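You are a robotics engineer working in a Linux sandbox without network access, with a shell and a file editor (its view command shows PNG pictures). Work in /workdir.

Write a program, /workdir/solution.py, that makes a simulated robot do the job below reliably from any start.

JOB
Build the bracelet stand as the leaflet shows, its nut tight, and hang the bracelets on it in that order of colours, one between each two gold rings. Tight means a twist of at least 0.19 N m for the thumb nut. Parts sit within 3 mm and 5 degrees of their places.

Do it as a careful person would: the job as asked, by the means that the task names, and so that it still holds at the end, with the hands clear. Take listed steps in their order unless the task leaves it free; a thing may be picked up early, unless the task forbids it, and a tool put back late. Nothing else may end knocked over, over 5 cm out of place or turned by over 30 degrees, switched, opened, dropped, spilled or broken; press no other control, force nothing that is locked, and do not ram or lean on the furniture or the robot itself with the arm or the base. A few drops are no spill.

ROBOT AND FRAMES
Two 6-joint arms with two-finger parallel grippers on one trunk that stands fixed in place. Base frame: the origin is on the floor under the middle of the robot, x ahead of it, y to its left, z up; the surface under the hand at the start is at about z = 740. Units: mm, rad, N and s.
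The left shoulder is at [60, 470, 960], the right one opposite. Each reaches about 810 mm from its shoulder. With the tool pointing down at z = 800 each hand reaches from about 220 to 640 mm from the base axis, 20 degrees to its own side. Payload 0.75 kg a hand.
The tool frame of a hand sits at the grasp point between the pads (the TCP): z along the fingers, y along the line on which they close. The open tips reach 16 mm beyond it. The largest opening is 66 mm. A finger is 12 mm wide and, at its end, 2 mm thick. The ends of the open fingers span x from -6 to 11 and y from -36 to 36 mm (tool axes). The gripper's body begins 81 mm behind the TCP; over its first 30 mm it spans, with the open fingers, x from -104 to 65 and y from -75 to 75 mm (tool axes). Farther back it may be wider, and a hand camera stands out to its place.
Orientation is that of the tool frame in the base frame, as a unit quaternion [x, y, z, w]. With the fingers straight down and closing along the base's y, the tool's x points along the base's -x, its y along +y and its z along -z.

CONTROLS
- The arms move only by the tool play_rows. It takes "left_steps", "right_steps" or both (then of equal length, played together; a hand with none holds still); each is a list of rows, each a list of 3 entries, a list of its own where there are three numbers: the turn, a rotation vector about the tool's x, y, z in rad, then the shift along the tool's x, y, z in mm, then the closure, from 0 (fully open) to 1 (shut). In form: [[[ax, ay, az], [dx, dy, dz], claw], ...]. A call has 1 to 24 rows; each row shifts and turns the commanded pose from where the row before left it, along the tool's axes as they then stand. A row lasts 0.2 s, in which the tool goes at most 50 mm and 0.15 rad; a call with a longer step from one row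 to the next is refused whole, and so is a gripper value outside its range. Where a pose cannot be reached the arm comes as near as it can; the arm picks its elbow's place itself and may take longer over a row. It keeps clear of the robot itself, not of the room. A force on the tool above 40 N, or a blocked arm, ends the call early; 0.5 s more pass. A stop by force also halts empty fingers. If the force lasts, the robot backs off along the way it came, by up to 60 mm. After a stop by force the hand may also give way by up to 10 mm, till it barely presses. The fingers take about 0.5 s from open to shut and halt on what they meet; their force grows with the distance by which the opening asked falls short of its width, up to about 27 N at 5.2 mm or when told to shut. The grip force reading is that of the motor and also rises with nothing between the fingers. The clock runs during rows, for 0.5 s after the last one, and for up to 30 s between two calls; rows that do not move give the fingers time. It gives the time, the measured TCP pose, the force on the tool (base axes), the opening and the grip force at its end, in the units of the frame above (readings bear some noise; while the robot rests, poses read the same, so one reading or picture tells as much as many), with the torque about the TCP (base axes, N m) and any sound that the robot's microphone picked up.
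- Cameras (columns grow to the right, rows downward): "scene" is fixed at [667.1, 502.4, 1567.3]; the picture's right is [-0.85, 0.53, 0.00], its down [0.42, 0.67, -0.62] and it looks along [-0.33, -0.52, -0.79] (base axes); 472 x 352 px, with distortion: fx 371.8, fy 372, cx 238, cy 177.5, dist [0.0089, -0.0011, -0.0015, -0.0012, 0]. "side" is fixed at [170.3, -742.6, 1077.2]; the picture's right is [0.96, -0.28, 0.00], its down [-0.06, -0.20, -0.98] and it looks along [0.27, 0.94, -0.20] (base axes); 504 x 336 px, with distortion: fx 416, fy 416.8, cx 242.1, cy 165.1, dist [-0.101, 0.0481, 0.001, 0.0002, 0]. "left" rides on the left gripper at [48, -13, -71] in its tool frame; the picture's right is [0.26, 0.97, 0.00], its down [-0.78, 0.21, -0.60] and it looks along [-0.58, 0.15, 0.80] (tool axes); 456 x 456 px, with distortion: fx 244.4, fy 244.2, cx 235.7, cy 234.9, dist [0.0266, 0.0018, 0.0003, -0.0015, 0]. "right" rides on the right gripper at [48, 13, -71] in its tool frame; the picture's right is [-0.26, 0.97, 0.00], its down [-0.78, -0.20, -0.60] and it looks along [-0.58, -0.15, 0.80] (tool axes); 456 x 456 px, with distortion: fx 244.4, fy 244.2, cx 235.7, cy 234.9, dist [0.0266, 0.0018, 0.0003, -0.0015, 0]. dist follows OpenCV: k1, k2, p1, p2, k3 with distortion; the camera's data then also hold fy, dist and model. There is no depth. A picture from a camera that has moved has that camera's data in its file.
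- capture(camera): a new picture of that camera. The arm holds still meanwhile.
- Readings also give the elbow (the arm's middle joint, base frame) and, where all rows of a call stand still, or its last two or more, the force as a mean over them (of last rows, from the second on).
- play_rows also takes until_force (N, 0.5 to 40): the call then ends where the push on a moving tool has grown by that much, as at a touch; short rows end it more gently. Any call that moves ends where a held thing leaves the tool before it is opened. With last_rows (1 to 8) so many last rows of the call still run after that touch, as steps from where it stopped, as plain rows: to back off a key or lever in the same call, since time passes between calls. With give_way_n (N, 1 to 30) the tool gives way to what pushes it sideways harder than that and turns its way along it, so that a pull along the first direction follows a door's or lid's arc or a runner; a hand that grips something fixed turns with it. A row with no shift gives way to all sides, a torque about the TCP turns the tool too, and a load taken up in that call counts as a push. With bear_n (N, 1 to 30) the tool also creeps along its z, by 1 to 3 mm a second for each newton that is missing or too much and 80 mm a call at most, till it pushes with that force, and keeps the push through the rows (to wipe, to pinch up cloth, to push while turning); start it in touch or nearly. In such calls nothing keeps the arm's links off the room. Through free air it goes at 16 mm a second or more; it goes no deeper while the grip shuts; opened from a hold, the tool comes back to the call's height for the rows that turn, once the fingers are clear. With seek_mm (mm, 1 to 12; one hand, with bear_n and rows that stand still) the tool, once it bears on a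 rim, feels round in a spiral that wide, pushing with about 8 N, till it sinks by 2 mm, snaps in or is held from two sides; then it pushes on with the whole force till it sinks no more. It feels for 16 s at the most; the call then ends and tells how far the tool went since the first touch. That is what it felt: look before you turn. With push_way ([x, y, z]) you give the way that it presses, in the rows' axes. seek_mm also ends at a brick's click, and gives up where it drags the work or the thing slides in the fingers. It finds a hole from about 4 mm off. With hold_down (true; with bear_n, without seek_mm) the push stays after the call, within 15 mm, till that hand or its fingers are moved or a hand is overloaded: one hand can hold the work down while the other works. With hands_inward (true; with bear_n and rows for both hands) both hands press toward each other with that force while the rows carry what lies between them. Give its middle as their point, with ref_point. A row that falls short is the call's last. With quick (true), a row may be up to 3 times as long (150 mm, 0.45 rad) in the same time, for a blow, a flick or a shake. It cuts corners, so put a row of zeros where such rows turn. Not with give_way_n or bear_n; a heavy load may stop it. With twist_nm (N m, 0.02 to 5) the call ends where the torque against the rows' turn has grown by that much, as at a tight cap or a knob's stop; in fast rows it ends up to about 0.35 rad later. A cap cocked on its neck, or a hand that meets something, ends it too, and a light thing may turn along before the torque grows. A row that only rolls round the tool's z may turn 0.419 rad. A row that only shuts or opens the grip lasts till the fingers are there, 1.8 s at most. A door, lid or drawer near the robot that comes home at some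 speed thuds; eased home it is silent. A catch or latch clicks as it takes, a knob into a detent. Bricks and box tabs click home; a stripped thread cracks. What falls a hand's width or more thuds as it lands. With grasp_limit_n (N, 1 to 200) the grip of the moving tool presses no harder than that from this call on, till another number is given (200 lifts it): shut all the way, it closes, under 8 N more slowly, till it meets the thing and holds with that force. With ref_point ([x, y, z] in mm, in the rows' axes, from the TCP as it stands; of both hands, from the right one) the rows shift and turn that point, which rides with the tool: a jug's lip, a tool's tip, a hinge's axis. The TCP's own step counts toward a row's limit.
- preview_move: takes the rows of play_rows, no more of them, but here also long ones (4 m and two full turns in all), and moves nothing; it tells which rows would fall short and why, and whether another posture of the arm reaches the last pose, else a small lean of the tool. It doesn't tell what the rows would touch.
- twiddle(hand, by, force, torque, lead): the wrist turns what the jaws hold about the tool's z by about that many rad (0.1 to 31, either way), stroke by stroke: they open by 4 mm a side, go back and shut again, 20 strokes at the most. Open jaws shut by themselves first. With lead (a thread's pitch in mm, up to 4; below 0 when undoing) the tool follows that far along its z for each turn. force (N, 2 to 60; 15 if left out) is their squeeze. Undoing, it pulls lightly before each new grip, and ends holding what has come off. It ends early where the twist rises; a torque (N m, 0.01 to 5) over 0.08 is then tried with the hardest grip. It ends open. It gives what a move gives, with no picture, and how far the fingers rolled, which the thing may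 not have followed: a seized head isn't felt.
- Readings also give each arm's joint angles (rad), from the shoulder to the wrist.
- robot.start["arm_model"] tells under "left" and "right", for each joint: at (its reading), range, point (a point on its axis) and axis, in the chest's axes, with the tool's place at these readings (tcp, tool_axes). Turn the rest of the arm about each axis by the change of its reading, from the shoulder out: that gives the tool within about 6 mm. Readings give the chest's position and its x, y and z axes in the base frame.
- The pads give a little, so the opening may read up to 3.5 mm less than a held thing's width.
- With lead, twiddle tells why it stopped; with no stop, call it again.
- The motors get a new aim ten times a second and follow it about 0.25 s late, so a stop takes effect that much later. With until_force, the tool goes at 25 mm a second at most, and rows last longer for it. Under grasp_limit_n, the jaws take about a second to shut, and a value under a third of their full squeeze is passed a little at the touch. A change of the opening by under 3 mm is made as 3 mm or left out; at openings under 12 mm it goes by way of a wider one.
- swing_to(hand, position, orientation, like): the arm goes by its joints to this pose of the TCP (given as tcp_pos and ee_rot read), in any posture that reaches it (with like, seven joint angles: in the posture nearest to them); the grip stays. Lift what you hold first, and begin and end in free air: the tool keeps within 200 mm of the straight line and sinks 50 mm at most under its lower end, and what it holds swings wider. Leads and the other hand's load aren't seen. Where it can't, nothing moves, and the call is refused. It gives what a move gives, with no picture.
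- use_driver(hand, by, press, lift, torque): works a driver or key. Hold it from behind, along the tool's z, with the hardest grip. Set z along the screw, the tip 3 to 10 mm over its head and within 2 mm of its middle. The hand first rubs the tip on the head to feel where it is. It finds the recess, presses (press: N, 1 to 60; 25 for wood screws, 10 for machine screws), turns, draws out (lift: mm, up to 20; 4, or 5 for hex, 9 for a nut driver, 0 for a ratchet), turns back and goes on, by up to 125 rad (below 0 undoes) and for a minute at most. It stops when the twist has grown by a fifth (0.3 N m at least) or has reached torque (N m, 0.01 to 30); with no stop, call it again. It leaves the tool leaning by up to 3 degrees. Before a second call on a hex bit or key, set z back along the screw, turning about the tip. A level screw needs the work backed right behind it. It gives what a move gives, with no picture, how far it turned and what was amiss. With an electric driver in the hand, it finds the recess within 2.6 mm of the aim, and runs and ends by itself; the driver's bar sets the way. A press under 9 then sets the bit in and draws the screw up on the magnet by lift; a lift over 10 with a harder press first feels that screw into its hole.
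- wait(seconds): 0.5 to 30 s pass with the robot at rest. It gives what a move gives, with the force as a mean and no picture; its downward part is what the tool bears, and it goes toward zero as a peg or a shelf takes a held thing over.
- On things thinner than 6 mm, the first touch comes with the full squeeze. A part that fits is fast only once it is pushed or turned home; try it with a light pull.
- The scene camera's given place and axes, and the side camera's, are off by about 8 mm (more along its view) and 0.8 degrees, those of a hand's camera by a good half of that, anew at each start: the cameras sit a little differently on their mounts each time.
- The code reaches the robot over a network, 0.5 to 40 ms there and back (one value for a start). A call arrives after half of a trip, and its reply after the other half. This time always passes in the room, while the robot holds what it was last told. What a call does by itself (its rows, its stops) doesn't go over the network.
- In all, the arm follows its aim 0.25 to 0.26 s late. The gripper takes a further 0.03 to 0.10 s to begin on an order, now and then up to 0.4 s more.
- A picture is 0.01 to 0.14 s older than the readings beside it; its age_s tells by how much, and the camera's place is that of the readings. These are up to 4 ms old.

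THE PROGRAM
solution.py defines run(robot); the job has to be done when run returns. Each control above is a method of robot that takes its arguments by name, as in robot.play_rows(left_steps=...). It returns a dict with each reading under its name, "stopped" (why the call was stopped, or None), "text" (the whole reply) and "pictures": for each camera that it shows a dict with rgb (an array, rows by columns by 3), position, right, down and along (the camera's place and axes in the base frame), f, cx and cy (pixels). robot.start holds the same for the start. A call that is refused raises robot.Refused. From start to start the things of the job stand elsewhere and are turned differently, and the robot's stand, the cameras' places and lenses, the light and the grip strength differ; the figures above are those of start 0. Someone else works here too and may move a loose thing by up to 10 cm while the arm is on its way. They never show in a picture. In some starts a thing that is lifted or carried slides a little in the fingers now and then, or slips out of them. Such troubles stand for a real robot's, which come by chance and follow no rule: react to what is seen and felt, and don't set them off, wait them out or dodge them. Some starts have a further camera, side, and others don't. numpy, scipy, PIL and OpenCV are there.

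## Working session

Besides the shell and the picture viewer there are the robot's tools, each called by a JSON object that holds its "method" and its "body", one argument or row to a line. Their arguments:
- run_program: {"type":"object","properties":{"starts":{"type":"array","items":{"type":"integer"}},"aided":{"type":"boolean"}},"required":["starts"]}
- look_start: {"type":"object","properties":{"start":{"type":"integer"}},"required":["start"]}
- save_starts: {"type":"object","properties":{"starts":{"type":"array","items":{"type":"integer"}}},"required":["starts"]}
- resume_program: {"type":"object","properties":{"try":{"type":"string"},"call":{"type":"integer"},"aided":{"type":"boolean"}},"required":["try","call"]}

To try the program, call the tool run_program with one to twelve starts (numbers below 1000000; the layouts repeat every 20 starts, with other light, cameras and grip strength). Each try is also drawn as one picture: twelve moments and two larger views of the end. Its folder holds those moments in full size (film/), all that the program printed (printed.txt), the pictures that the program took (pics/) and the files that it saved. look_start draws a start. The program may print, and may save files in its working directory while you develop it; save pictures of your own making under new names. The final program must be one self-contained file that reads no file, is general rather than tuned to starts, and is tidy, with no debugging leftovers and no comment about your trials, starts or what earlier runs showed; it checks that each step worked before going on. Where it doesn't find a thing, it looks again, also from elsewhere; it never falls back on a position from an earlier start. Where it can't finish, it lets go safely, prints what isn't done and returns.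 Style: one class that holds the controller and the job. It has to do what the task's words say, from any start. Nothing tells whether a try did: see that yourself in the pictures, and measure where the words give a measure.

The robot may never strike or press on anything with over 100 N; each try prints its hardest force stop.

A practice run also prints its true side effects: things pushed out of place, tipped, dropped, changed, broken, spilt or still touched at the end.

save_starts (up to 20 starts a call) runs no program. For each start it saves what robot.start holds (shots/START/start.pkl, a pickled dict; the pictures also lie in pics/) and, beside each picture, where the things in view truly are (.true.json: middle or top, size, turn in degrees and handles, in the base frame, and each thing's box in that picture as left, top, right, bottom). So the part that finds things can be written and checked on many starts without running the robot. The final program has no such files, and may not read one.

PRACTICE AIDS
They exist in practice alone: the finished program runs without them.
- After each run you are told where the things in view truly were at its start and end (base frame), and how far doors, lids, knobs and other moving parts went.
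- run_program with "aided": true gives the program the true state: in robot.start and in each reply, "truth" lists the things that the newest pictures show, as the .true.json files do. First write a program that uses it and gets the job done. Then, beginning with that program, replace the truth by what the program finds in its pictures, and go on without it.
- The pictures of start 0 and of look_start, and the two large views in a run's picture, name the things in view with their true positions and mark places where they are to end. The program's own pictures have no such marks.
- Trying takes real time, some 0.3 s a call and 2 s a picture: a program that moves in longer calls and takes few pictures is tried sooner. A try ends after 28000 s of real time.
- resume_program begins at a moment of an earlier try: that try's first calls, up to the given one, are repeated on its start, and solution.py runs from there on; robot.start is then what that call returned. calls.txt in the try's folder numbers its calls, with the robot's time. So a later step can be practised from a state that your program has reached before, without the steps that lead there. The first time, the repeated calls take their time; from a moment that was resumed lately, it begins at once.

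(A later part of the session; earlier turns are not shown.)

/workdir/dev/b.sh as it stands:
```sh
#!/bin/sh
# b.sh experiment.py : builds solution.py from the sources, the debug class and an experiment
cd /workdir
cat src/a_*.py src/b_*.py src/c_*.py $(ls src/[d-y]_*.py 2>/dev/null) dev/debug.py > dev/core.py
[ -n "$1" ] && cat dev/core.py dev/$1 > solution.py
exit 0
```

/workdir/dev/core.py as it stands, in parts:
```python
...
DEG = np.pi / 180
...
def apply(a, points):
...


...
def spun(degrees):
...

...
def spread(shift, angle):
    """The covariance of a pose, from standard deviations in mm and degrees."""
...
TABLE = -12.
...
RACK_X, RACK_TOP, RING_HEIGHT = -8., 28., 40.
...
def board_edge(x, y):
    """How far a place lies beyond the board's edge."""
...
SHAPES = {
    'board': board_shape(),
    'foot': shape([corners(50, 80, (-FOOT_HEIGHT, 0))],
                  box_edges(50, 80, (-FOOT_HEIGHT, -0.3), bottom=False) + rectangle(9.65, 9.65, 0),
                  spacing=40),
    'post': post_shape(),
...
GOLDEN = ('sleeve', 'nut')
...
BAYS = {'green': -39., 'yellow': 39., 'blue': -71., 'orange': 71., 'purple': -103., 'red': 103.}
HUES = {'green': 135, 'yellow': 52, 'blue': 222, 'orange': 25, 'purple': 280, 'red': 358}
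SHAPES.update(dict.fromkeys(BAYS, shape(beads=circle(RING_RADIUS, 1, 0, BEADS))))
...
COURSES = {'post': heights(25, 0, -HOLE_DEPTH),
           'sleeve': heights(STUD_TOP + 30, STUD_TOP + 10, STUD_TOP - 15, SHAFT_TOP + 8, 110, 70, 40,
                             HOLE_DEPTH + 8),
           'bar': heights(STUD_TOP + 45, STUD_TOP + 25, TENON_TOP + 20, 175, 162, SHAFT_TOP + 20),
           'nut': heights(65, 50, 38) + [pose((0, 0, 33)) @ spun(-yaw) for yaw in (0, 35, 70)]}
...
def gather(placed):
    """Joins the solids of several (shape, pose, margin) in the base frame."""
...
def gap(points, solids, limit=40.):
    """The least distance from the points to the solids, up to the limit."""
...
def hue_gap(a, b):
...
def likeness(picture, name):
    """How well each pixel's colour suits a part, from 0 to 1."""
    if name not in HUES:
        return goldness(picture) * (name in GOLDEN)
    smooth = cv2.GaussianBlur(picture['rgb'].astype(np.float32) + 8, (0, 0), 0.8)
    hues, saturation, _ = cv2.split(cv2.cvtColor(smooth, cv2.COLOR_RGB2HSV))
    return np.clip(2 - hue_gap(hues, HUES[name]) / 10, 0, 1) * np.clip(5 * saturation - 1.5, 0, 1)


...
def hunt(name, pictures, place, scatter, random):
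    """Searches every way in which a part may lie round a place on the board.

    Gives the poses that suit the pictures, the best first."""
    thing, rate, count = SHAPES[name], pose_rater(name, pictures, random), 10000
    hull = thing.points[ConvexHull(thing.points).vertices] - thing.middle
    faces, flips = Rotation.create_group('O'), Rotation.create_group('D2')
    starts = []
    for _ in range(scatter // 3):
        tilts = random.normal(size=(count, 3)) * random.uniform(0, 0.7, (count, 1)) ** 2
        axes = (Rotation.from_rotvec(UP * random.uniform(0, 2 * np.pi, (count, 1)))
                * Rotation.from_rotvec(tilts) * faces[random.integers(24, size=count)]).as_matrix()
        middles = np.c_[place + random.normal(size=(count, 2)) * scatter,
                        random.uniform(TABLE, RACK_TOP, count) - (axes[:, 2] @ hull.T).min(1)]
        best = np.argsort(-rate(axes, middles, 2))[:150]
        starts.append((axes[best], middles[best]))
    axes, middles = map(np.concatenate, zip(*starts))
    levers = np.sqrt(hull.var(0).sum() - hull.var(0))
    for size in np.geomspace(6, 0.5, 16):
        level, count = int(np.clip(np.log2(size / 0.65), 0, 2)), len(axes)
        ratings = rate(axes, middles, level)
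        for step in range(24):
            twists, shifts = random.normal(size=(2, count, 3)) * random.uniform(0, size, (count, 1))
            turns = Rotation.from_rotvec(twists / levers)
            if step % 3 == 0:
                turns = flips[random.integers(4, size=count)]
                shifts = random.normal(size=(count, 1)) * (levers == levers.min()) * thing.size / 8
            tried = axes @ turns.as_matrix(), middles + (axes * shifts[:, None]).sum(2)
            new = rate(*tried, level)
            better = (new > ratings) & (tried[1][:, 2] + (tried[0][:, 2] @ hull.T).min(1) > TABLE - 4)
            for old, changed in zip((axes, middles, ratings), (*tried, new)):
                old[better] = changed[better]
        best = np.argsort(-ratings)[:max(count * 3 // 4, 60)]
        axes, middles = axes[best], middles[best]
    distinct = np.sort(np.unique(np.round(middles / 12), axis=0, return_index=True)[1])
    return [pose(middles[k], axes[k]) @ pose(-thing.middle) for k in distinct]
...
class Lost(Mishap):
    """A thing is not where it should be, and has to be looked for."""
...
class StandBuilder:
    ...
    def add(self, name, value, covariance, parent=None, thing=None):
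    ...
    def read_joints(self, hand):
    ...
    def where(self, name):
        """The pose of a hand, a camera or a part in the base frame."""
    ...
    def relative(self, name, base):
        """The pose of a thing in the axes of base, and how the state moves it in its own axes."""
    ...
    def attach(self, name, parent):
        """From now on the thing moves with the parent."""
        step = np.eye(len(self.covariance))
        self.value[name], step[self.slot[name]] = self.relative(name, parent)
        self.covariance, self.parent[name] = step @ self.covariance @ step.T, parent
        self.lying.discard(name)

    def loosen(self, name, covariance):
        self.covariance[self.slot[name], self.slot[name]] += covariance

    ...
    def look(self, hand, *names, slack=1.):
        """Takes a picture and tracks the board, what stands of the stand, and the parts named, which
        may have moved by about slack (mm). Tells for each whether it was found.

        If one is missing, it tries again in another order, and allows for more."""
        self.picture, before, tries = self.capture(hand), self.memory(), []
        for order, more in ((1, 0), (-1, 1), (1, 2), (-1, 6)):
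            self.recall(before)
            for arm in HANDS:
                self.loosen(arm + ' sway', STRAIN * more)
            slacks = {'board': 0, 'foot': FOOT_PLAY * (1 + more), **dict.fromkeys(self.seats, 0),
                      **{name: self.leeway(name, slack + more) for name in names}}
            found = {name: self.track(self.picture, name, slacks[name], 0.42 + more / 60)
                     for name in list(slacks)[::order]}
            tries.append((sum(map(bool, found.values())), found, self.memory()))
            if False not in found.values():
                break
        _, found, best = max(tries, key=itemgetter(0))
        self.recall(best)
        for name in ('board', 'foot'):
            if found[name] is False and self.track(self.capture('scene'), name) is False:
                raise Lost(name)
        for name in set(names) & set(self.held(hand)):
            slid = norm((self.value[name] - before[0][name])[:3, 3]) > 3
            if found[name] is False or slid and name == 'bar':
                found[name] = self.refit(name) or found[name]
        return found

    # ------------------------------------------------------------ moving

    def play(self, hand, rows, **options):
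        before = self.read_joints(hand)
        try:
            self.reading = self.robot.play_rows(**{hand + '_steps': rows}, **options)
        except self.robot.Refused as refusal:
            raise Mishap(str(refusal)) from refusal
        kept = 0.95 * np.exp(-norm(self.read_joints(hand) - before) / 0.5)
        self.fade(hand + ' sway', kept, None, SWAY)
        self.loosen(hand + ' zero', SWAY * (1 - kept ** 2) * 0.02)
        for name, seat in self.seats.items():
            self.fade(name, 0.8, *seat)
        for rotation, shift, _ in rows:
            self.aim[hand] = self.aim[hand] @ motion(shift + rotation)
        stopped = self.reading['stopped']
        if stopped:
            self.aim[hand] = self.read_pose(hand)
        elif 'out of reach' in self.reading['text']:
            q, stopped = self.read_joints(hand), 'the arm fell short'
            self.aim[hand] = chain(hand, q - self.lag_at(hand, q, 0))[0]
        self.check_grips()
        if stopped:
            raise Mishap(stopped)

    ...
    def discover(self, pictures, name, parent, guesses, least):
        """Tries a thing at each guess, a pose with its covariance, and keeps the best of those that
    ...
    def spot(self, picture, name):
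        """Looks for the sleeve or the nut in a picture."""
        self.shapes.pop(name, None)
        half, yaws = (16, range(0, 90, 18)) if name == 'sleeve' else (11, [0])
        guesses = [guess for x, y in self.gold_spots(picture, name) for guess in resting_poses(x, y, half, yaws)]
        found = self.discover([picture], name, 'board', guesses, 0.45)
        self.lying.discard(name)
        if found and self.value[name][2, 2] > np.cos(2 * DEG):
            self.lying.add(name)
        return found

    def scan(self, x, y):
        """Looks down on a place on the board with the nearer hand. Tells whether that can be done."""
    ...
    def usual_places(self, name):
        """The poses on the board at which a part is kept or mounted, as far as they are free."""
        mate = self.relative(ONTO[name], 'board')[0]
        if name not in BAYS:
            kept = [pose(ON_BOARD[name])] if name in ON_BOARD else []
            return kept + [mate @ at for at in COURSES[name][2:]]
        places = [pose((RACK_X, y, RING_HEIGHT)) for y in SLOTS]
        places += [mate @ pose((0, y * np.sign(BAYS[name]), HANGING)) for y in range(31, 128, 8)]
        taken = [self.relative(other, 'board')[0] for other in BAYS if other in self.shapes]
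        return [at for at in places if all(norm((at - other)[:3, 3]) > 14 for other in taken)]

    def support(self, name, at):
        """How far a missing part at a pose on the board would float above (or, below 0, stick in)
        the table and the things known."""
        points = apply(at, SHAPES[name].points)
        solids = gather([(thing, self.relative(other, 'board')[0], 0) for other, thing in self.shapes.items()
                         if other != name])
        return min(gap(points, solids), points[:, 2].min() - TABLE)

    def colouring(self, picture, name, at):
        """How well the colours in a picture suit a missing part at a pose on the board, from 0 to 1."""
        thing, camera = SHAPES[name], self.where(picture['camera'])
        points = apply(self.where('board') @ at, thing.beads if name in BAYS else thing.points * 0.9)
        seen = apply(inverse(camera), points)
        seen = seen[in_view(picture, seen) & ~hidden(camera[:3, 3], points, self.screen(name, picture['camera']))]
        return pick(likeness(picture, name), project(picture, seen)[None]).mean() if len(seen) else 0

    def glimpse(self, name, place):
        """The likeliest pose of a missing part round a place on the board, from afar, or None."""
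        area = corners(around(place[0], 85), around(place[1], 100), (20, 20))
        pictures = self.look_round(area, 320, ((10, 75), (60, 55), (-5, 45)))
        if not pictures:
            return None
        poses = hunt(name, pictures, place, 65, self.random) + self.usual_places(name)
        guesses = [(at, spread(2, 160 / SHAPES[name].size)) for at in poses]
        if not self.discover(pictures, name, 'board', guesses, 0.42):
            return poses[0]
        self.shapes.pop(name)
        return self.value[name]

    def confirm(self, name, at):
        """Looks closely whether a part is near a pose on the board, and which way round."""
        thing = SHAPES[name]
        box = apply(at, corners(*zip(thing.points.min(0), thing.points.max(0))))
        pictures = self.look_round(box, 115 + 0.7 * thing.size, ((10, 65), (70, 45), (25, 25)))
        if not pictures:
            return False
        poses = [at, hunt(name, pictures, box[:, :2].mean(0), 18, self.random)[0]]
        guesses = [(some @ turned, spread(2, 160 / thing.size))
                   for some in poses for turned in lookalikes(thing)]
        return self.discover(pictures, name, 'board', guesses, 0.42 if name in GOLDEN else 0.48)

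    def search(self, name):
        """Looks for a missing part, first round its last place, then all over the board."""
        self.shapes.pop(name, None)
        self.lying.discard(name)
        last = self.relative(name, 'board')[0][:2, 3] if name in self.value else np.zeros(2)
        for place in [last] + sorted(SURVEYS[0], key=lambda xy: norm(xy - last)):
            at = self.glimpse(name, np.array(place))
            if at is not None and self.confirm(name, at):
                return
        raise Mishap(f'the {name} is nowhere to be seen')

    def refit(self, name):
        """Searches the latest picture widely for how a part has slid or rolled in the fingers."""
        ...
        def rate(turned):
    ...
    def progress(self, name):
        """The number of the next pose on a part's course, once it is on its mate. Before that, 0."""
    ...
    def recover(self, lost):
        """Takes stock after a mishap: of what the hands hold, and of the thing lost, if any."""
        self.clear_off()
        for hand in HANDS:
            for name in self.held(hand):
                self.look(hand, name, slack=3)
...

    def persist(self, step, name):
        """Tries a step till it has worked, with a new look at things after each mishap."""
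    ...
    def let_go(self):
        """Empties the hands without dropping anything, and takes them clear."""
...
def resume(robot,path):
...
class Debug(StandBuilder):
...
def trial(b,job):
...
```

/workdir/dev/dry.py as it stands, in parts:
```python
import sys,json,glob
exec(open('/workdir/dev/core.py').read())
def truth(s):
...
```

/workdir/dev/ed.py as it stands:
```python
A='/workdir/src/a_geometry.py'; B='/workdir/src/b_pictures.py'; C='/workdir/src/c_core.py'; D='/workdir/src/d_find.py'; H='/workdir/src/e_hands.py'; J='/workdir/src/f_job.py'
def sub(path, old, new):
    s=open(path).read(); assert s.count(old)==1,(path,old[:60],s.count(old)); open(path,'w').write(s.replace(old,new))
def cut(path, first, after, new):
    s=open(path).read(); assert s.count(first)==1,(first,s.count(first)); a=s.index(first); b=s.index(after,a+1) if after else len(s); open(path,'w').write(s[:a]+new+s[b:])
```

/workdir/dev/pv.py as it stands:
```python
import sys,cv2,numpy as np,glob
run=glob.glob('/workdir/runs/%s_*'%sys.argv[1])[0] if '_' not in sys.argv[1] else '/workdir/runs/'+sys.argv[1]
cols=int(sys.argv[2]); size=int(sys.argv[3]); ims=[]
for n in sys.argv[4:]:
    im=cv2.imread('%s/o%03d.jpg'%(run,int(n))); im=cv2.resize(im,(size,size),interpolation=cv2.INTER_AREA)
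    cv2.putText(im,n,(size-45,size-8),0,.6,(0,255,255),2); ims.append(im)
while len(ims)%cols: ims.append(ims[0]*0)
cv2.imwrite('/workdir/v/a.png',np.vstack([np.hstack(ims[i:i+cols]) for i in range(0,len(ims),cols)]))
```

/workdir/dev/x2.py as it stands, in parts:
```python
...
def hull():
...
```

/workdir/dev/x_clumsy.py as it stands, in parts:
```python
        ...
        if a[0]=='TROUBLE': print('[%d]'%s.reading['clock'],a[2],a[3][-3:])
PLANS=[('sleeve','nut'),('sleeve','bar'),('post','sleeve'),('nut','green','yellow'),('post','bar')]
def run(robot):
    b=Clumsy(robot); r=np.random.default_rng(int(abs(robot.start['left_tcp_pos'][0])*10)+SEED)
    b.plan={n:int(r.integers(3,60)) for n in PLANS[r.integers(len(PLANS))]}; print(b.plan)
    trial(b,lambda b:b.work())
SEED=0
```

```bash
cd /workdir; grep -h HUES runs/*/log.txt | sed 's/.*HUES//; s/[][]//g' | python -c "
import sys,numpy as np
H=np.sort((np.loadtxt(sys.stdin)+30)%360,axis=1)-30
print(len(H)); print(np.percentile(H,[0,10,50,90,100],axis=0).round())"
python - <<'E'
exec(open('/workdir/dev/ed.py').read())
cut(D,"    def support(","    def colouring(","")
sub(D,"    def glimpse(",'''    def plausible(self, pictures, name, at):
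        """Whether a missing part at a pose on the board rests on something and has its colour."""
        points = apply(at, SHAPES[name].points)
        solids = gather([(thing, self.relative(other, 'board')[0], 0) for other, thing in self.shapes.items()])
        afloat = min(gap(points, solids), points[:, 2].min() - TABLE)
        if name in ('post', 'bar'):
            return abs(afloat) < 5.5
        return afloat < 6 and max(self.colouring(picture, name, at) for picture in pictures) > 0.3

    def candidates(self, pictures, name, place, scatter):
        """The plausible poses of a missing part round a place on the board, the best first."""
        poses = hunt(name, pictures, place, scatter, self.random) if pictures else []
        return [at for at in poses if self.plausible(pictures, name, at)]

    def glimpse(''')
cut(D,"        if not pictures:\n            return None\n","    def confirm(",'''        poses = self.candidates(pictures, name, place, 65)
        guesses = [(at, spread(2, 160 / SHAPES[name].size)) for at in poses + self.usual_places(name)]
        if not self.discover(pictures, name, 'board', guesses, 0.42):
            return poses[0] if poses else None
        self.shapes.pop(name)
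        return self.value[name]

''')
cut(D,"        if not pictures:\n            return False\n","        guesses = [(some @","        poses = [at] + self.candidates(pictures, name, box[:, :2].mean(0), 18)[:1]\n")
sub(D,"return kept + [mate @ at for at in COURSES[name][2:]]","return kept + [mate @ at @ spun(yaw) for at in COURSES[name][2:] for yaw in range(-30, 46, 15)]")
sub(B,"""    starts = []
    for _ in range(scatter // 3):""","""    starts = []

    def highest(middles):
        return np.where(board_edge(middles[:, 0], middles[:, 1]) > 5, TABLE, RACK_TOP)

    for _ in range(scatter // 3):""")
sub(B,"""        middles = np.c_[place + random.normal(size=(count, 2)) * scatter,
                        random.uniform(TABLE, RACK_TOP, count) - (axes[:, 2] @ hull.T).min(1)]
""","""        places = place + random.normal(size=(count, 2)) * scatter
        middles = np.c_[places, random.uniform(TABLE, highest(places)) - (axes[:, 2] @ hull.T).min(1)]
""")
sub(B,"""            new = rate(*tried, level)
            better = (new > ratings) & (tried[1][:, 2] + (tried[0][:, 2] @ hull.T).min(1) > TABLE - 4)
""","""            new, bottom = rate(*tried, level), tried[1][:, 2] + (tried[0][:, 2] @ hull.T).min(1)
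            better = (new > ratings) & (TABLE - 4 < bottom) & (bottom < highest(tried[1]) + 8)
""")
sub(C,"""        elif 'out of reach' in self.reading['text']:
            q, stopped = self.read_joints(hand), 'the arm fell short'""","""        elif 'out of reach' in self.reading['text'] or 'leant on' in self.reading['text']:
            q, stopped = self.read_joints(hand), 'the arm could not follow'""")
sub(J,"""                self.refit(name)
""","""                self.refit(name)
                if len(self.troubles) > 1 and self.progress(name):
                    self.let_go()
                    lost = name
""")
sub(J,'''of what the hands hold, and of the thing lost, if any."""''','''of what the hands hold, and of the thing lost, if any.

        A part that gives trouble again while on its mate is let go there, to be taken afresh."""''')
E
sh dev/b.sh; cat dev/hunt.py; cat dev/prep.py; ls runs/043_start0/*.mark runs/043_start3/*.mark; grep "MARK trouble_\(sleeve\|nut\)1" runs/043_start[03]/log.txt
```

```text
import sys; sys.path.insert(0,'/workdir/dev')
from core import *
os.chdir('/workdir/v')
def load(state,pic):
    d=pickle.loads(state); b=object.__new__(Debug); b.__dict__.update(d); b.shapes={n:SHAPES[n] for n in d['names']}; b.fits=[]; b.pic=None; b.note=lambda *a:0
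    return b,dict(pic)
if __name__=='__main__':
    D=pickle.load(open('/workdir/dev/drops.pkl','rb')); sel=sys.argv[1].split(','); ims=[]
    for i,(d,name,at,true,V) in enumerate(D):
        if not(name in sel or str(i) in sel or ('br' in sel and name in BAYS)): continue
        L=[load(*v) for v in V]; views=[b.unexplained(p) for b,p in L]
        if len(sys.argv)>2: name=sys.argv[2]
        t0=time.time(); poses,s=hunt(name,views,np.array(at[:2]),65,np.random.default_rng(0)); t=np.array([apply(p,SHAPES[name].middle) for p in poses])
        e=norm(t-true,axis=1); sh=[]
        for b,p in L:
            b.discover(p,name,'board',[(poses[0],spread(2,160/SHAPES[name].size))],0); sh+=[x[1:3] for x in b.dbg[:1]]
        print(i,name,true,'err %.1f'%e[0],'s %.3f'%s,'tilt %.0f'%(np.arccos(poses[0][2,1 if name in BAYS else 2])/DEG),'first',np.flatnonzero(e<6)[:1],'n',(e<6).sum(),sh,'%.0fs'%(time.time()-t0),flush=True)
import sys; sys.path.insert(0,'/workdir/dev')
from core import *
import drops as DR, os
os.chdir('/workdir/v')
TN={'post':'square post','bar':'velvet bar','sleeve':'square sleeve','nut':'thumb nut'}
out=[]
for d,name,ref,pics,at in DR.drops():
    views=[]; 
    def truths(n): return pickle.load(open('%s/p%03d.pkl'%(d,n),'rb'))[2]
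    after=[o for n in pics for o in truths(n) if o['name']==TN.get(name,'bead bracelet')]
    for n in pics[1:]:
        b,pic=restore('%s/p%03d.pkl'%(d,n)); b.capture=lambda c,pic=pic:pic; b.note=lambda *a:0
        try: b.look(pic['camera'].split()[0])
        except Mishap: pass
        del b.capture,b.note
        views.append((b.state(),{k:v for k,v in pic.items() if k not in('strength','linear')}))
    if name in BAYS:
        r,_=restore('%s/p%03d.pkl'%(d,ref)); old=r.where(name)[:3,3]
        before=[np.array(o['centre']) for k in range(max(ref-3,1),ref+1) if os.path.exists('%s/p%03d.pkl'%(d,k)) for o in truths(k) if o['name']=='bead bracelet' and norm(o['centre']-old)>15]+[r.where(n)[:3,3] for n in r.shapes if n in BAYS and n!=name]
        after=[o for o in after if min(norm(o['centre']-p) for p in before)>10]
    t=apply(inverse(b.where('board')),after[0]['centre']) if after else None
    B=[o['centre'] for n in [ref]+pics for o in truths(n) if o['name']=='bracelet board']
    if after and B: t=np.array(after[0]['centre'])-(B[0][0],B[0][1],752)
    print(len(out),d[-8:],name,at,t,after and after[0].get('tilt'),len(views))
    out.append((d,name,at,t,views))
pickle.dump(out,open('/workdir/dev/drops.pkl','wb'))
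runs/043_start0/board.mark
runs/043_start0/post.mark
runs/043_start0/trouble_sleeve1.mark
runs/043_start0/trouble_sleeve2.mark
runs/043_start0/trouble_sleeve3.mark
runs/043_start0/trouble_sleeve4.mark
runs/043_start0/trouble_sleeve5.mark
runs/043_start0/trouble_sleeve6.mark
runs/043_start0/trouble_sleeve7.mark
runs/043_start0/trouble_sleeve8.mark
runs/043_start3/bar.mark
runs/043_start3/board.mark
runs/043_start3/post.mark
runs/043_start3/sleeve.mark
runs/043_start3/trouble_nut1.mark
runs/043_start3/trouble_nut2.mark
runs/043_start3/trouble_nut3.mark
runs/043_start3/trouble_nut4.mark
runs/043_start3/trouble_nut5.mark
runs/043_start3/trouble_nut6.mark
runs/043_start3/trouble_nut7.mark
runs/043_start3/trouble_nut8.mark
runs/043_start0/log.txt:[ 226.1] MARK trouble_sleeve1 call 92
runs/043_start3/log.txt:[ 416.6] MARK trouble_nut1 call 219Traceback (most recent call last):
  File "<string>", line 3, in <module>
    H=np.sort((np.loadtxt(sys.stdin)+30)%360,axis=1)-30
               ~~~~~~~~~~^^^^^^^^^^^
    arr = _read(fname, dtype=dtype, comment=comment, delimiter=delimiter,
                converters=converters, skiplines=skiprows, usecols=usecols,
                unpack=unpack, ndmin=ndmin, encoding=encoding,
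                max_rows=max_rows, quote=quotechar)
    arr = _load_from_filelike(
        data, delimiter=delimiter, comment=comment, quote=quote,
    ...<3 lines>...
        encoding=encoding, filelike=filelike,
        byte_converters=byte_converters)
ValueError: could not convert string '77.0,' to float64 at row 0, column 7.
```

```bash
cd /workdir; grep -h HUES runs/03[4-9]*/log.txt runs/04*/log.txt | sed 's/.*HUES//; s/[][]//g' | python -c "
import sys,numpy as np
H=np.sort((np.loadtxt(sys.stdin)+30)%360,axis=1)-30
print(len(H)); print(np.percentile(H,[0,10,50,90,100],axis=0).round()); print(np.diff(H,axis=1).min(0))"
cat > dev/x_res.py <<'E'
import sys
src=open('/workdir/dev/x_clumsy.py').read()
run,mark,name,step=sys.argv[1:5]
src=src[:src.index('def run(')]+f'''def run(robot):
    b=resume(robot,'/workdir/runs/{run}/{mark}.mark'); b.__class__=Clumsy; b.plan={{}}
    def again(name,first=[1]):
        if first: first.pop(); raise Lost(name)
        b.{step}(name)
    trial(b,lambda b:Debug.persist(b,again,'{name}'))
'''
open('/workdir/solution.py','w').write(open('/workdir/dev/core.py').read()+src)
E
python dev/x_res.py 043_start0 trouble_sleeve1 sleeve mount
```

```text
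52
[[ -5.  13.  41. 116. 224. 242.]
 [ -3.  19.  44. 124. 225. 258.]
 [  1.  24.  47. 137. 227. 265.]
 [  3.  33.  52. 151. 230. 274.]
 [  4.  39.  67. 159. 235. 280.]]
[16. 10. 61. 69. 14.]
```

{"method": "resume_program", "body": {
  "try": "043_start0",
  "call": 92
}}

```text
start 0: the program ran to its end; ended at 390 s after 82 calls; force stops 0; side effects: none; picture: runs/044_start0/film.png
truly, at the start (base frame, mm): square post middle [538.0, -175.0, 846.0], turned -90.0 degrees; square sleeve middle [461.0, 324.0, 760.0], turned 131.0 degrees; velvet bar middle [330.0, 35.0, 780.0], turned -90.0 degrees; bead bracelet middle [427.0, 230.0, 792.0], turned -171.0 degrees; bead bracelet middle [427.0, -210.0, 792.0], turned -171.0 degrees; bead bracelet middle [427.0, -110.0, 792.0], turned -171.0 degrees; bead bracelet middle [427.0, 280.0, 792.0], turned -171.0 degrees; bead bracelet middle [427.0, 180.0, 792.0], turned -171.0 degrees; bead bracelet middle [427.0, -160.0, 792.0], turned -171.0 degrees; thumb nut middle [535.0, 260.0, 760.0], turned 90.0 degrees; bracelet board middle [435.0, 35.0, 761.0], turned -90.0 degrees; marble foot middle [495.0, 35.0, 765.0], turned -90.0 degrees; bracelet stand leaflet middle [714.0, -20.0, 873.0], turned -85.0 degrees
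truly, at the end (base frame, mm): square post middle [495.0, 35.0, 850.0], turned -90.0 degrees; square sleeve middle [495.0, 34.0, 786.0], turned -90.0 degrees; velvet bar middle [330.0, 35.0, 780.0], turned -90.0 degrees; bead bracelet middle [427.0, 231.0, 792.0], turned -90.0 degrees; bead bracelet middle [427.0, -209.0, 792.0], turned -90.0 degrees; bead bracelet middle [427.0, -109.0, 792.0], turned -90.0 degrees; bead bracelet middle [427.0, 281.0, 792.0], turned -90.0 degrees; bead bracelet middle [427.0, 181.0, 792.0], turned -90.0 degrees; bead bracelet middle [427.0, -159.0, 792.0], turned -90.0 degrees; thumb nut middle [535.0, 260.0, 760.0], turned 90.0 degrees; marble foot middle [495.0, 35.0, 765.0], turned -90.0 degrees; bracelet board middle [435.0, 35.0, 761.0], turned -90.0 degrees; bracelet stand leaflet middle [714.0, -20.0, 873.0], turned -85.0 degrees
resumed at 92 226.1 226.1
[226] the sleeve is not where it should be ['again:2241']
cpu 37.684683928
```

```bash
cd /workdir; python - <<'E'
exec(open('/workdir/dev/ed.py').read())
sub(A,"HUES = {'green': 135, 'yellow': 52, 'blue': 222, 'orange': 25, 'purple': 280, 'red': 358}","HUES = {'green': 135, 'yellow': 50, 'blue': 225, 'orange': 25, 'purple': 270, 'red': 0}")
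sub(B,"    return np.clip(2 - hue_gap(hues, HUES[name]) / 10, 0, 1) * np.clip(5 * saturation - 1.5, 0, 1)","""    off = hue_gap(hues, HUES[name]) / (11 if HUES[name] < 60 else 18)
    return np.clip(2 - off, 0, 1) * np.clip(5 * saturation - 1.5, 0, 1)""")
E
sh dev/b.sh; python dev/x_res.py 043_start3 trouble_nut1 nut start_nut
```

```text
(no output)
```

{"method": "resume_program", "body": {
  "try": "043_start3",
  "call": 219
}}

```text
start 3: the program ran to its end; ended at 677 s after 43 calls; force stops 0; side effects: none; picture: runs/045_start3/film.png
truly, at the start (base frame, mm): square post middle [538.0, -175.0, 846.0], turned -90.0 degrees; square sleeve middle [521.0, 312.0, 760.0], turned 178.0 degrees; velvet bar middle [330.0, 35.0, 780.0], turned -90.0 degrees; bead bracelet middle [427.0, 230.0, 792.0], turned -172.0 degrees; bead bracelet middle [427.0, -210.0, 792.0], turned -172.0 degrees; bead bracelet middle [427.0, -110.0, 792.0], turned -172.0 degrees; bead bracelet middle [427.0, 280.0, 792.0], turned -172.0 degrees; bead bracelet middle [427.0, 180.0, 792.0], turned -172.0 degrees; bead bracelet middle [427.0, -160.0, 792.0], turned -172.0 degrees; thumb nut middle [535.0, 260.0, 760.0], turned 90.0 degrees; bracelet board middle [435.0, 35.0, 761.0], turned -90.0 degrees; marble foot middle [495.0, 35.0, 765.0], turned -90.0 degrees; bracelet stand leaflet middle [712.0, -48.0, 873.0], turned -84.0 degrees
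truly, at the end (base frame, mm): square post middle [495.0, 35.0, 850.0], turned -90.0 degrees; square sleeve middle [495.0, 35.0, 786.0], turned -90.0 degrees; velvet bar middle [495.0, 35.0, 913.0], turned -90.0 degrees; bead bracelet middle [427.0, 229.0, 792.0], turned 90.0 degrees; bead bracelet middle [427.0, -211.0, 792.0], turned 90.0 degrees; bead bracelet middle [427.0, -111.0, 792.0], turned 90.0 degrees; bead bracelet middle [427.0, 279.0, 792.0], turned 90.0 degrees; bead bracelet middle [427.0, 179.0, 792.0], turned 90.0 degrees; bead bracelet middle [427.0, -161.0, 792.0], turned 90.0 degrees; thumb nut middle [589.0, 64.0, 748.0], turned 7.0 degrees
resumed at 219 416.6 416.6
[416] the nut is not where it should be ['again:2242']
[536] the nut lies where no hand can take it ['bring:1810', 'fetch:1756', 'pick_up:1686']
[564] the nut lies where no hand can take it ['bring:1810', 'fetch:1756', 'pick_up:1686']
[590] the nut lies where no hand can take it ['bring:1810', 'fetch:1756', 'pick_up:1686']
[613] the nut lies where no hand can take it ['bring:1810', 'fetch:1756', 'pick_up:1686']
[634] the nut lies where no hand can take it ['bring:1810', 'fetch:1756', 'pick_up:1686']
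[655] the nut lies where no hand can take it ['bring:1810', 'fetch:1756', 'pick_up:1686']
[677] the nut lies where no hand can take it ['bring:1810', 'fetch:1756', 'pick_up:1686']
FAILED Mishap(Mishap('the nut lies where no hand can take it')) ['trial:2205', '<lambda>:2244', 'persist:2081']
cpu 187.556537988
```

```bash
cd /workdir; grep -v "  move\|MARK" runs/045_start3/log.txt | cut -c1-220 | head -14;  python dev/pv.py 045_start3 3 400 118 119 120
```

```text
[ 416.6] TROUBLE nut the nut is not where it should be ['again:2242']
[ 439.1]   pic 115 left  board:0.77/175/6,6 foot:0.90/55/4,4 bar:0.65/103/2,2 post:0.74/42/2,2
[ 444.1]   pic 116 left  board:0.71/77/8,8 foot:0.89/76/4,4 bar:0.62/98/1,1 post:0.73/41/2,2
[ 450.1]   pic 117 left  board:0.74/157/3,3 foot:0.94/55/1,1 bar:0.72/76/2,2 post:0.78/55/1,1
[ 459.9] NOT FOUND nut  [(1.33, [0.2, 0.2, 0.26], [61.0, -0.0, 199.0], [0.0, 0.0, 1.0]), (1.29, [0.2, 0.28, 0.18], [61.0, -0.0, 194.0], [0.0, 0.0, 1.0])]
[ 488.3]   pic 118 right board:0.70/176/5,5 foot:0.88/88/10,10 bar:0.49/69/1,1 post:0.75/38/0,0
[ 493.1]   pic 119 right board:0.70/114/3,3 foot:0.86/68/5,5 bar:0.75/118/1,1 post:0.62/58/0,0
[ 502.5] NOT FOUND nut  [(1.15, [0.3, 0.41], [103.0, -212.0, 17.0], [-0.0, 1.0, -0.3]), (0.75, [0.3], [61.0, -1.0, 194.0], [0.0, -0.0, 1.0])]
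[ 521.4]   pic 120 right board:0.82/81/3,3
[ 525.2]   pic 121 right board:0.67/97/2,2 foot:0.75/36/43,3 bar:0.51/20/1,1 post:0.86/37/0,0
[ 529.1]   pic 122 right board:0.69/75/2,2
[ 536.1] FOUND nut [103.39, -209.81, 22.33, 125.25, -58.21, -72.98] [(2.64, [0.49, 0.24, 0.44], [106.0, -210.0, 17.0], [-0.8, -0.0, -0.5]), (2.62, [0.48, 0.25, 0.43], [106.0, -210.0, 17.0], [-0.8, -0.0, -0.5])]
[ 536.1] TROUBLE nut the nut lies where no hand can take it ['again:2243', 'start_nut:1871', 'bring:1810', 'fetch:1756', 'pick_up:1686']
[ 564.9] TROUBLE nut the nut lies where no hand can take it ['again:2243', 'start_nut:1871', 'bring:1810', 'fetch:1756', 'pick_up:1686']
```

View /workdir/v/a.png

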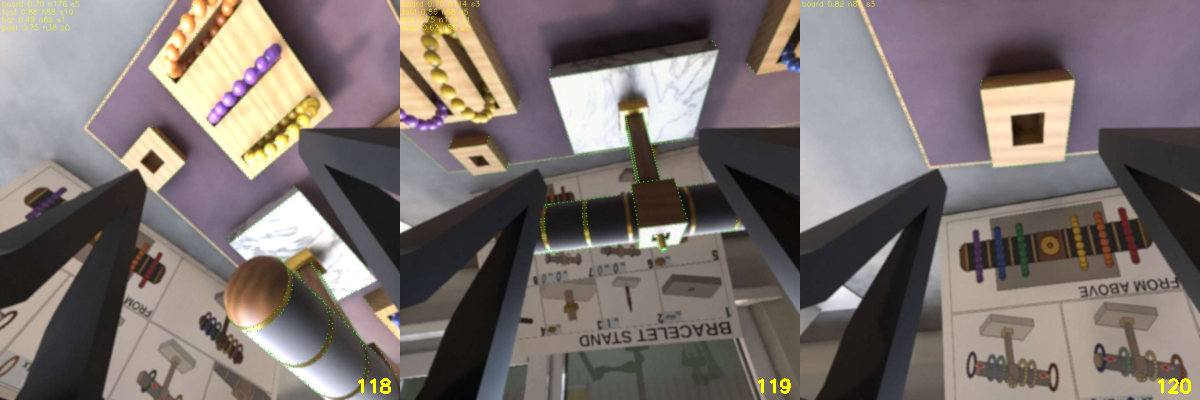

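```bash
cd /workdir; python - <<'E'
exec(open('/workdir/dev/ed.py').read())
sub(D,"""        if name in ('post', 'bar'):
            return abs(afloat) < 5.5
        return afloat < 6 and max(self.colouring(picture, name, at) for picture in pictures) > 0.3
""","""        if afloat > 5.5 or afloat < -5.5 and name not in BAYS:
            return False
        return name in ('post', 'bar') or any(self.colouring(picture, name, at) > 0.3 for picture in pictures)
""")
sub(D,"((10, 75), (60, 55), (-5, 45))","((10, 75), (80, 55), (-5, 45))")
sub(D,"""        self.lying.discard(name)
        if found and self.value[name][2, 2] > np.cos(2 * DEG):
            self.lying.add(name)
""","""        if found and self.value[name][2, 2] > np.cos(2 * DEG):
            self.lying.add(name)
        elif found:
            self.lying.discard(name)
""")
sub(D,"""        self.lying.discard(name)
        last = self.relative(name, 'board')[0][:2, 3] if name in self.value else np.zeros(2)
""","""        last = self.relative(name, 'board')[0][:2, 3] if name in self.value else np.zeros(2)
        if name in self.lying and self.scan(*last) and self.spot(self.picture, name):
            return
        self.lying.discard(name)
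""")
sub(D,"guesses, 0.42 if name in GOLDEN else 0.48)","guesses, 0.44 if name in GOLDEN else 0.48)")
s=open('/workdir/dev/x_clumsy.py').read()
s=s.replace("PLANS=[('sleeve','nut'),('sleeve','bar'),('post','sleeve'),('nut','green','yellow'),('post','bar')]","PLANS=[('nut','green','yellow')]").replace("int(r.integers(3,60))","int(r.integers(3,35 if n=='nut' else 110))").replace("SEED=0","SEED=1")
open('/workdir/dev/x_clumsy.py','w').write(s)
E
sh dev/b.sh x_clumsy.py; cd runs; rm -rf 04[345]*/pics 043_start[19]/p[0-9]*.pkl 04[345]*/o*.jpg; du -sh .
```

```text
480M	.
```

{"method": "run_program", "body": {
  "starts": [1,2,7,12,15],
  "aided": true
}}

```text
start 1: the program ran to its end; ended at 3001 s after 1001 calls; force stops 0; side effects: bracelet green broken; picture: runs/046_start1/film.png
truly, at the start (base frame, mm): square post middle [638.0, -175.0, 846.0], turned -90.0 degrees; square sleeve middle [370.0, 42.0, 748.0], turned 132.0 degrees; velvet bar middle [430.0, 35.0, 780.0], turned -90.0 degrees; bead bracelet middle [527.0, 230.0, 792.0], turned -178.0 degrees; bead bracelet middle [527.0, -210.0, 792.0], turned -178.0 degrees; bead bracelet middle [527.0, -110.0, 792.0], turned -178.0 degrees; bead bracelet middle [527.0, 280.0, 792.0], turned -178.0 degrees; bead bracelet middle [527.0, 180.0, 792.0], turned -178.0 degrees; bead bracelet middle [527.0, -160.0, 792.0], turned -178.0 degrees; thumb nut middle [631.0, 245.0, 760.0], turned -30.0 degrees; bracelet board middle [535.0, 35.0, 761.0], turned -90.0 degrees; marble foot middle [595.0, 35.0, 765.0], turned -90.0 degrees
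truly, at the end (base frame, mm): square post middle [595.0, 35.0, 850.0], turned -91.0 degrees; square sleeve middle [595.0, 35.0, 786.0], turned 88.0 degrees; velvet bar middle [595.0, 35.0, 913.0], turned -91.0 degrees; bead bracelet middle [527.0, 231.0, 792.0], turned -90.0 degrees; bead bracelet middle [527.0, -209.0, 792.0], turned -90.0 degrees; bead bracelet middle [527.0, -109.0, 792.0], turned -90.0 degrees; bead bracelet middle [-8401.0, 1897.0, -60000.0], turned 97.0 degrees; bead bracelet middle [527.0, 181.0, 792.0], turned -90.0 degrees; bead bracelet middle [527.0, -159.0, 792.0], turned -90.0 degrees; thumb nut middle [595.0, 35.0, 941.0], turned 13.0 degrees; marble foot middle [595.0, 35.0, 765.0], turned -90.0 degrees; bracelet board middle [535.0, 35.0, 761.0], turned -90.0 degrees; polish bottle middle [645.0, -610.0, 781.0], turned -90.0 degrees; oil vial middle [545.0, -645.0, 774.0], turned -90.0 degrees; bracelet stand leaflet middle [825.0, -3.0, 873.0], turned -84.0 degrees
{'nut': 21, 'green': 39, 'yellow': 77}
[98] a place is out of reach ['move:1199', 'trace:1186', 'reaching:157']
DROP nut [ 87. 254.  35.]
[346] the nut is not where it should be ['play:2172', 'play:1115', 'check_grips:1124']
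DROP green [-236.  -83.  217.]
[1074] the green is not where it should be ['play:2172', 'play:1115', 'check_grips:1124']
[1431] the green is nowhere to be seen ['recover:2067', 'search:1487']
[1783] the green is nowhere to be seen ['search:1487']
[2144] the green is nowhere to be seen ['search:1487']
[2502] the green is nowhere to be seen ['search:1487']
[2852] the green is nowhere to be seen ['search:1487']
FAILED TimeoutError('cap') ['trial:2208', '<lambda>:2245', 'work:2108', 'persist:2237', 'persist:2078', 'search:1484', 'glimpse:1458', 'look_round:1417', 'look:2169', 'look:1071', 'capture:2162']
cpu 951.9546270110001

start 2: the program ran to its end; ended at 1184 s after 537 calls; force stops 0; side effects: bracelet green is still touched; picture: runs/046_start2/film.png
truly, at the start (base frame, mm): square post middle [538.0, -175.0, 846.0], turned -90.0 degrees; square sleeve middle [390.0, 336.0, 756.0], turned -38.0 degrees; velvet bar middle [330.0, 35.0, 780.0], turned -90.0 degrees; bead bracelet middle [427.0, 230.0, 792.0], turned -173.0 degrees; bead bracelet middle [427.0, -210.0, 792.0], turned -173.0 degrees; bead bracelet middle [427.0, -110.0, 792.0], turned -173.0 degrees; bead bracelet middle [427.0, 280.0, 792.0], turned -173.0 degrees; bead bracelet middle [427.0, 180.0, 792.0], turned -173.0 degrees; bead bracelet middle [427.0, -160.0, 792.0], turned -173.0 degrees; thumb nut middle [550.0, 249.0, 760.0], turned 124.0 degrees; bracelet board middle [435.0, 35.0, 761.0], turned -90.0 degrees; marble foot middle [495.0, 35.0, 765.0], turned -90.0 degrees; bracelet stand leaflet middle [721.0, -33.0, 873.0], turned -82.0 degrees
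truly, at the end (base frame, mm): square post middle [495.0, 35.0, 850.0], turned -90.0 degrees; square sleeve middle [495.0, 35.0, 786.0], turned 179.0 degrees; velvet bar middle [495.0, 35.0, 913.0], turned -90.0 degrees; bead bracelet middle [427.0, 231.0, 792.0], turned -90.0 degrees; bead bracelet middle [427.0, -209.0, 792.0], turned -90.0 degrees; bead bracelet middle [427.0, -109.0, 792.0], turned -90.0 degrees; bead bracelet middle [349.0, 61.0, 808.0], turned -18.0 degrees; bead bracelet middle [427.0, 181.0, 792.0], turned -90.0 degrees; bead bracelet middle [427.0, -159.0, 792.0], turned -90.0 degrees; thumb nut middle [495.0, 35.0, 941.0], turned -168.0 degrees; bracelet board middle [435.0, 35.0, 761.0], turned -90.0 degrees; marble foot middle [495.0, 35.0, 765.0], turned -90.0 degrees; bracelet stand leaflet middle [721.0, -33.0, 873.0], turned -82.0 degrees
{'nut': 29, 'green': 38, 'yellow': 33}
DROP nut [107. 207. 203.]
[399] the nut is not where it should be ['play:2172', 'play:1115', 'check_grips:1124']
DROP green [-65.  32. 359.]
[1074] the green is not where it should be ['play:2172', 'play:1115', 'check_grips:1124']
FAILED TypeError("'NoneType' object is not subscriptable") ['trial:2208', '<lambda>:2245', 'work:2108', 'persist:2237', 'persist:2079', 'hang:2020', 'thread:1998', 'fetch:1766', 'yaw_of:73']
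cpu 251.485307882

start 7: the program ran to its end; ended at 3017 s after 1020 calls; force stops 0; side effects: bracelet green on the floor; picture: runs/046_start7/film.png
truly, at the start (base frame, mm): square post middle [588.0, -125.0, 846.0], turned -90.0 degrees; square sleeve middle [634.0, 311.0, 756.0], turned -90.0 degrees; velvet bar middle [380.0, 85.0, 780.0], turned -90.0 degrees; bead bracelet middle [477.0, 280.0, 792.0], turned -173.0 degrees; bead bracelet middle [477.0, -160.0, 792.0], turned -173.0 degrees; bead bracelet middle [477.0, -60.0, 792.0], turned -173.0 degrees; bead bracelet middle [477.0, 330.0, 792.0], turned -173.0 degrees; bead bracelet middle [477.0, 230.0, 792.0], turned -173.0 degrees; bead bracelet middle [477.0, -110.0, 792.0], turned -173.0 degrees; thumb nut middle [578.0, 330.0, 760.0], turned 36.0 degrees; bracelet board middle [485.0, 85.0, 761.0], turned -90.0 degrees; marble foot middle [545.0, 85.0, 765.0], turned -90.0 degrees; bracelet stand leaflet middle [774.0, 140.0, 873.0], turned -91.0 degrees
truly, at the end (base frame, mm): 
{'nut': 8, 'green': 43, 'yellow': 13}
DROP nut [ 92. 246.  35.]
[338] the nut is not where it should be ['play:2172', 'play:1115', 'check_grips:1124']
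DROP green [-259.  -65.  251.]
[1052] the green is not where it should be ['play:2172', 'play:1115', 'check_grips:1124']
[1413] the green is nowhere to be seen ['recover:2067', 'search:1487']
[1761] the green is nowhere to be seen ['search:1487']
[2127] the green is nowhere to be seen ['search:1487']
[2479] the green is nowhere to be seen ['search:1487']
[2832] the green is nowhere to be seen ['search:1487']
FAILED TimeoutError('cap') ['trial:2208', '<lambda>:2245', 'work:2108', 'persist:2237', 'persist:2078', 'search:1484', 'glimpse:1458', 'look_round:1417', 'look:2169', 'look:1071', 'capture:2162']
cpu 956.5709042159999

start 12: the program ran to its end; ended at 2733 s after 914 calls; force stops 0; side effects: bracelet green is still touched; picture: runs/046_start12/film.png
truly, at the start (base frame, mm): square post middle [538.0, -175.0, 846.0], turned -90.0 degrees; square sleeve middle [304.0, 223.0, 760.0], turned -95.0 degrees; velvet bar middle [330.0, 35.0, 780.0], turned -90.0 degrees; bead bracelet middle [427.0, 230.0, 792.0], turned -171.0 degrees; bead bracelet middle [427.0, -210.0, 792.0], turned -171.0 degrees; bead bracelet middle [427.0, -110.0, 792.0], turned -171.0 degrees; bead bracelet middle [427.0, 280.0, 792.0], turned -171.0 degrees; bead bracelet middle [427.0, 180.0, 792.0], turned -171.0 degrees; bead bracelet middle [427.0, -160.0, 792.0], turned -171.0 degrees; thumb nut middle [520.0, 263.0, 760.0], turned 146.0 degrees; bracelet board middle [435.0, 35.0, 761.0], turned -90.0 degrees; marble foot middle [495.0, 35.0, 765.0], turned -90.0 degrees; bracelet stand leaflet middle [731.0, 85.0, 873.0], turned -98.0 degrees
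truly, at the end (base frame, mm): square post middle [495.0, 35.0, 850.0], turned -91.0 degrees; square sleeve middle [495.0, 35.0, 786.0], turned -1.0 degrees; velvet bar middle [495.0, 35.0, 913.0], turned -91.0 degrees; bead bracelet middle [427.0, 231.0, 792.0], turned -90.0 degrees; bead bracelet middle [427.0, -209.0, 792.0], turned -90.0 degrees; bead bracelet middle [427.0, -109.0, 792.0], turned -90.0 degrees; bead bracelet middle [93.0, -141.0, 78.0], turned -145.0 degrees; bead bracelet middle [427.0, 181.0, 792.0], turned -90.0 degrees; bead bracelet middle [427.0, -159.0, 792.0], turned -90.0 degrees; thumb nut middle [495.0, 35.0, 941.0], turned -171.0 degrees; bracelet board middle [435.0, 35.0, 761.0], turned -90.0 degrees
{'nut': 5, 'green': 55, 'yellow': 100}
DROP nut [ 86. 229.  23.]
[325] the nut is not where it should be ['play:2172', 'play:1115', 'check_grips:1124']
[929] there is no room to take the green ['fetch:1759', 'pick_up:1692', 'take:1652']
DROP green [-194. -222.   81.]
[1008] the green is not where it should be ['play:2172', 'play:1115', 'check_grips:1124']
[1348] the green is nowhere to be seen ['recover:2067', 'search:1487']
[1688] the green is nowhere to be seen ['search:1487']
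[2036] the green is nowhere to be seen ['search:1487']
[2381] the green is nowhere to be seen ['search:1487']
[2715] the green is nowhere to be seen ['search:1487']
FAILED TimeoutError('cap') ['trial:2208', '<lambda>:2245', 'work:2108', 'persist:2237', 'persist:2078', 'search:1484', 'glimpse:1458', 'look_round:1417', 'look:2169', 'look:1071', 'capture:2162']
cpu 881.259908666

start 15: the program ran to its end; ended at 1195 s after 566 calls; force stops 0; side effects: bracelet green is still touched; picture: runs/046_start15/film.png
truly, at the start (base frame, mm): square post middle [538.0, -175.0, 846.0], turned -90.0 degrees; square sleeve middle [573.0, 333.0, 755.0], turned -19.0 degrees; velvet bar middle [330.0, 35.0, 780.0], turned -90.0 degrees; bead bracelet middle [427.0, 230.0, 792.0], turned -173.0 degrees; bead bracelet middle [427.0, -210.0, 792.0], turned -173.0 degrees; bead bracelet middle [427.0, -110.0, 792.0], turned -173.0 degrees; bead bracelet middle [427.0, 280.0, 792.0], turned -173.0 degrees; bead bracelet middle [427.0, 180.0, 792.0], turned -173.0 degrees; bead bracelet middle [427.0, -160.0, 792.0], turned -173.0 degrees; thumb nut middle [535.0, 260.0, 760.0], turned 90.0 degrees; bracelet board middle [435.0, 35.0, 761.0], turned -90.0 degrees; marble foot middle [495.0, 35.0, 765.0], turned -90.0 degrees; bracelet stand leaflet middle [732.0, 100.0, 873.0], turned -88.0 degrees
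truly, at the end (base frame, mm): square post middle [495.0, 35.0, 850.0], turned -92.0 degrees; square sleeve middle [494.0, 35.0, 786.0], turned -92.0 degrees; velvet bar middle [494.0, 35.0, 913.0], turned -92.0 degrees; bead bracelet middle [427.0, 231.0, 792.0], turned -90.0 degrees; bead bracelet middle [427.0, -209.0, 792.0], turned -90.0 degrees; bead bracelet middle [427.0, -109.0, 792.0], turned -90.0 degrees; bead bracelet middle [473.0, -271.0, 764.0], turned 167.0 degrees; bead bracelet middle [427.0, 181.0, 792.0], turned -90.0 degrees; bead bracelet middle [427.0, -159.0, 792.0], turned -90.0 degrees; thumb nut middle [495.0, 35.0, 941.0], turned 132.0 degrees; bracelet board middle [435.0, 35.0, 761.0], turned -90.0 degrees; marble foot middle [494.0, 35.0, 765.0], turned -91.0 degrees; polish bottle middle [545.0, -610.0, 781.0], turned -90.0 degrees
{'nut': 12, 'green': 63, 'yellow': 79}
DROP nut [102. 226.  51.]
[323] the nut is not where it should be ['play:2172', 'play:1115', 'check_grips:1124']
[995] there is no room to take the green ['fetch:1759', 'pick_up:1692', 'take:1652']
DROP green [   8. -326.   94.]
[1074] the green is not where it should be ['play:2172', 'play:1115', 'check_grips:1124']
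FAILED TypeError("'NoneType' object is not subscriptable") ['trial:2208', '<lambda>:2245', 'work:2108', 'persist:2237', 'persist:2079', 'hang:2020', 'thread:1998', 'fetch:1766', 'yaw_of:73']
cpu 229.133937319
```

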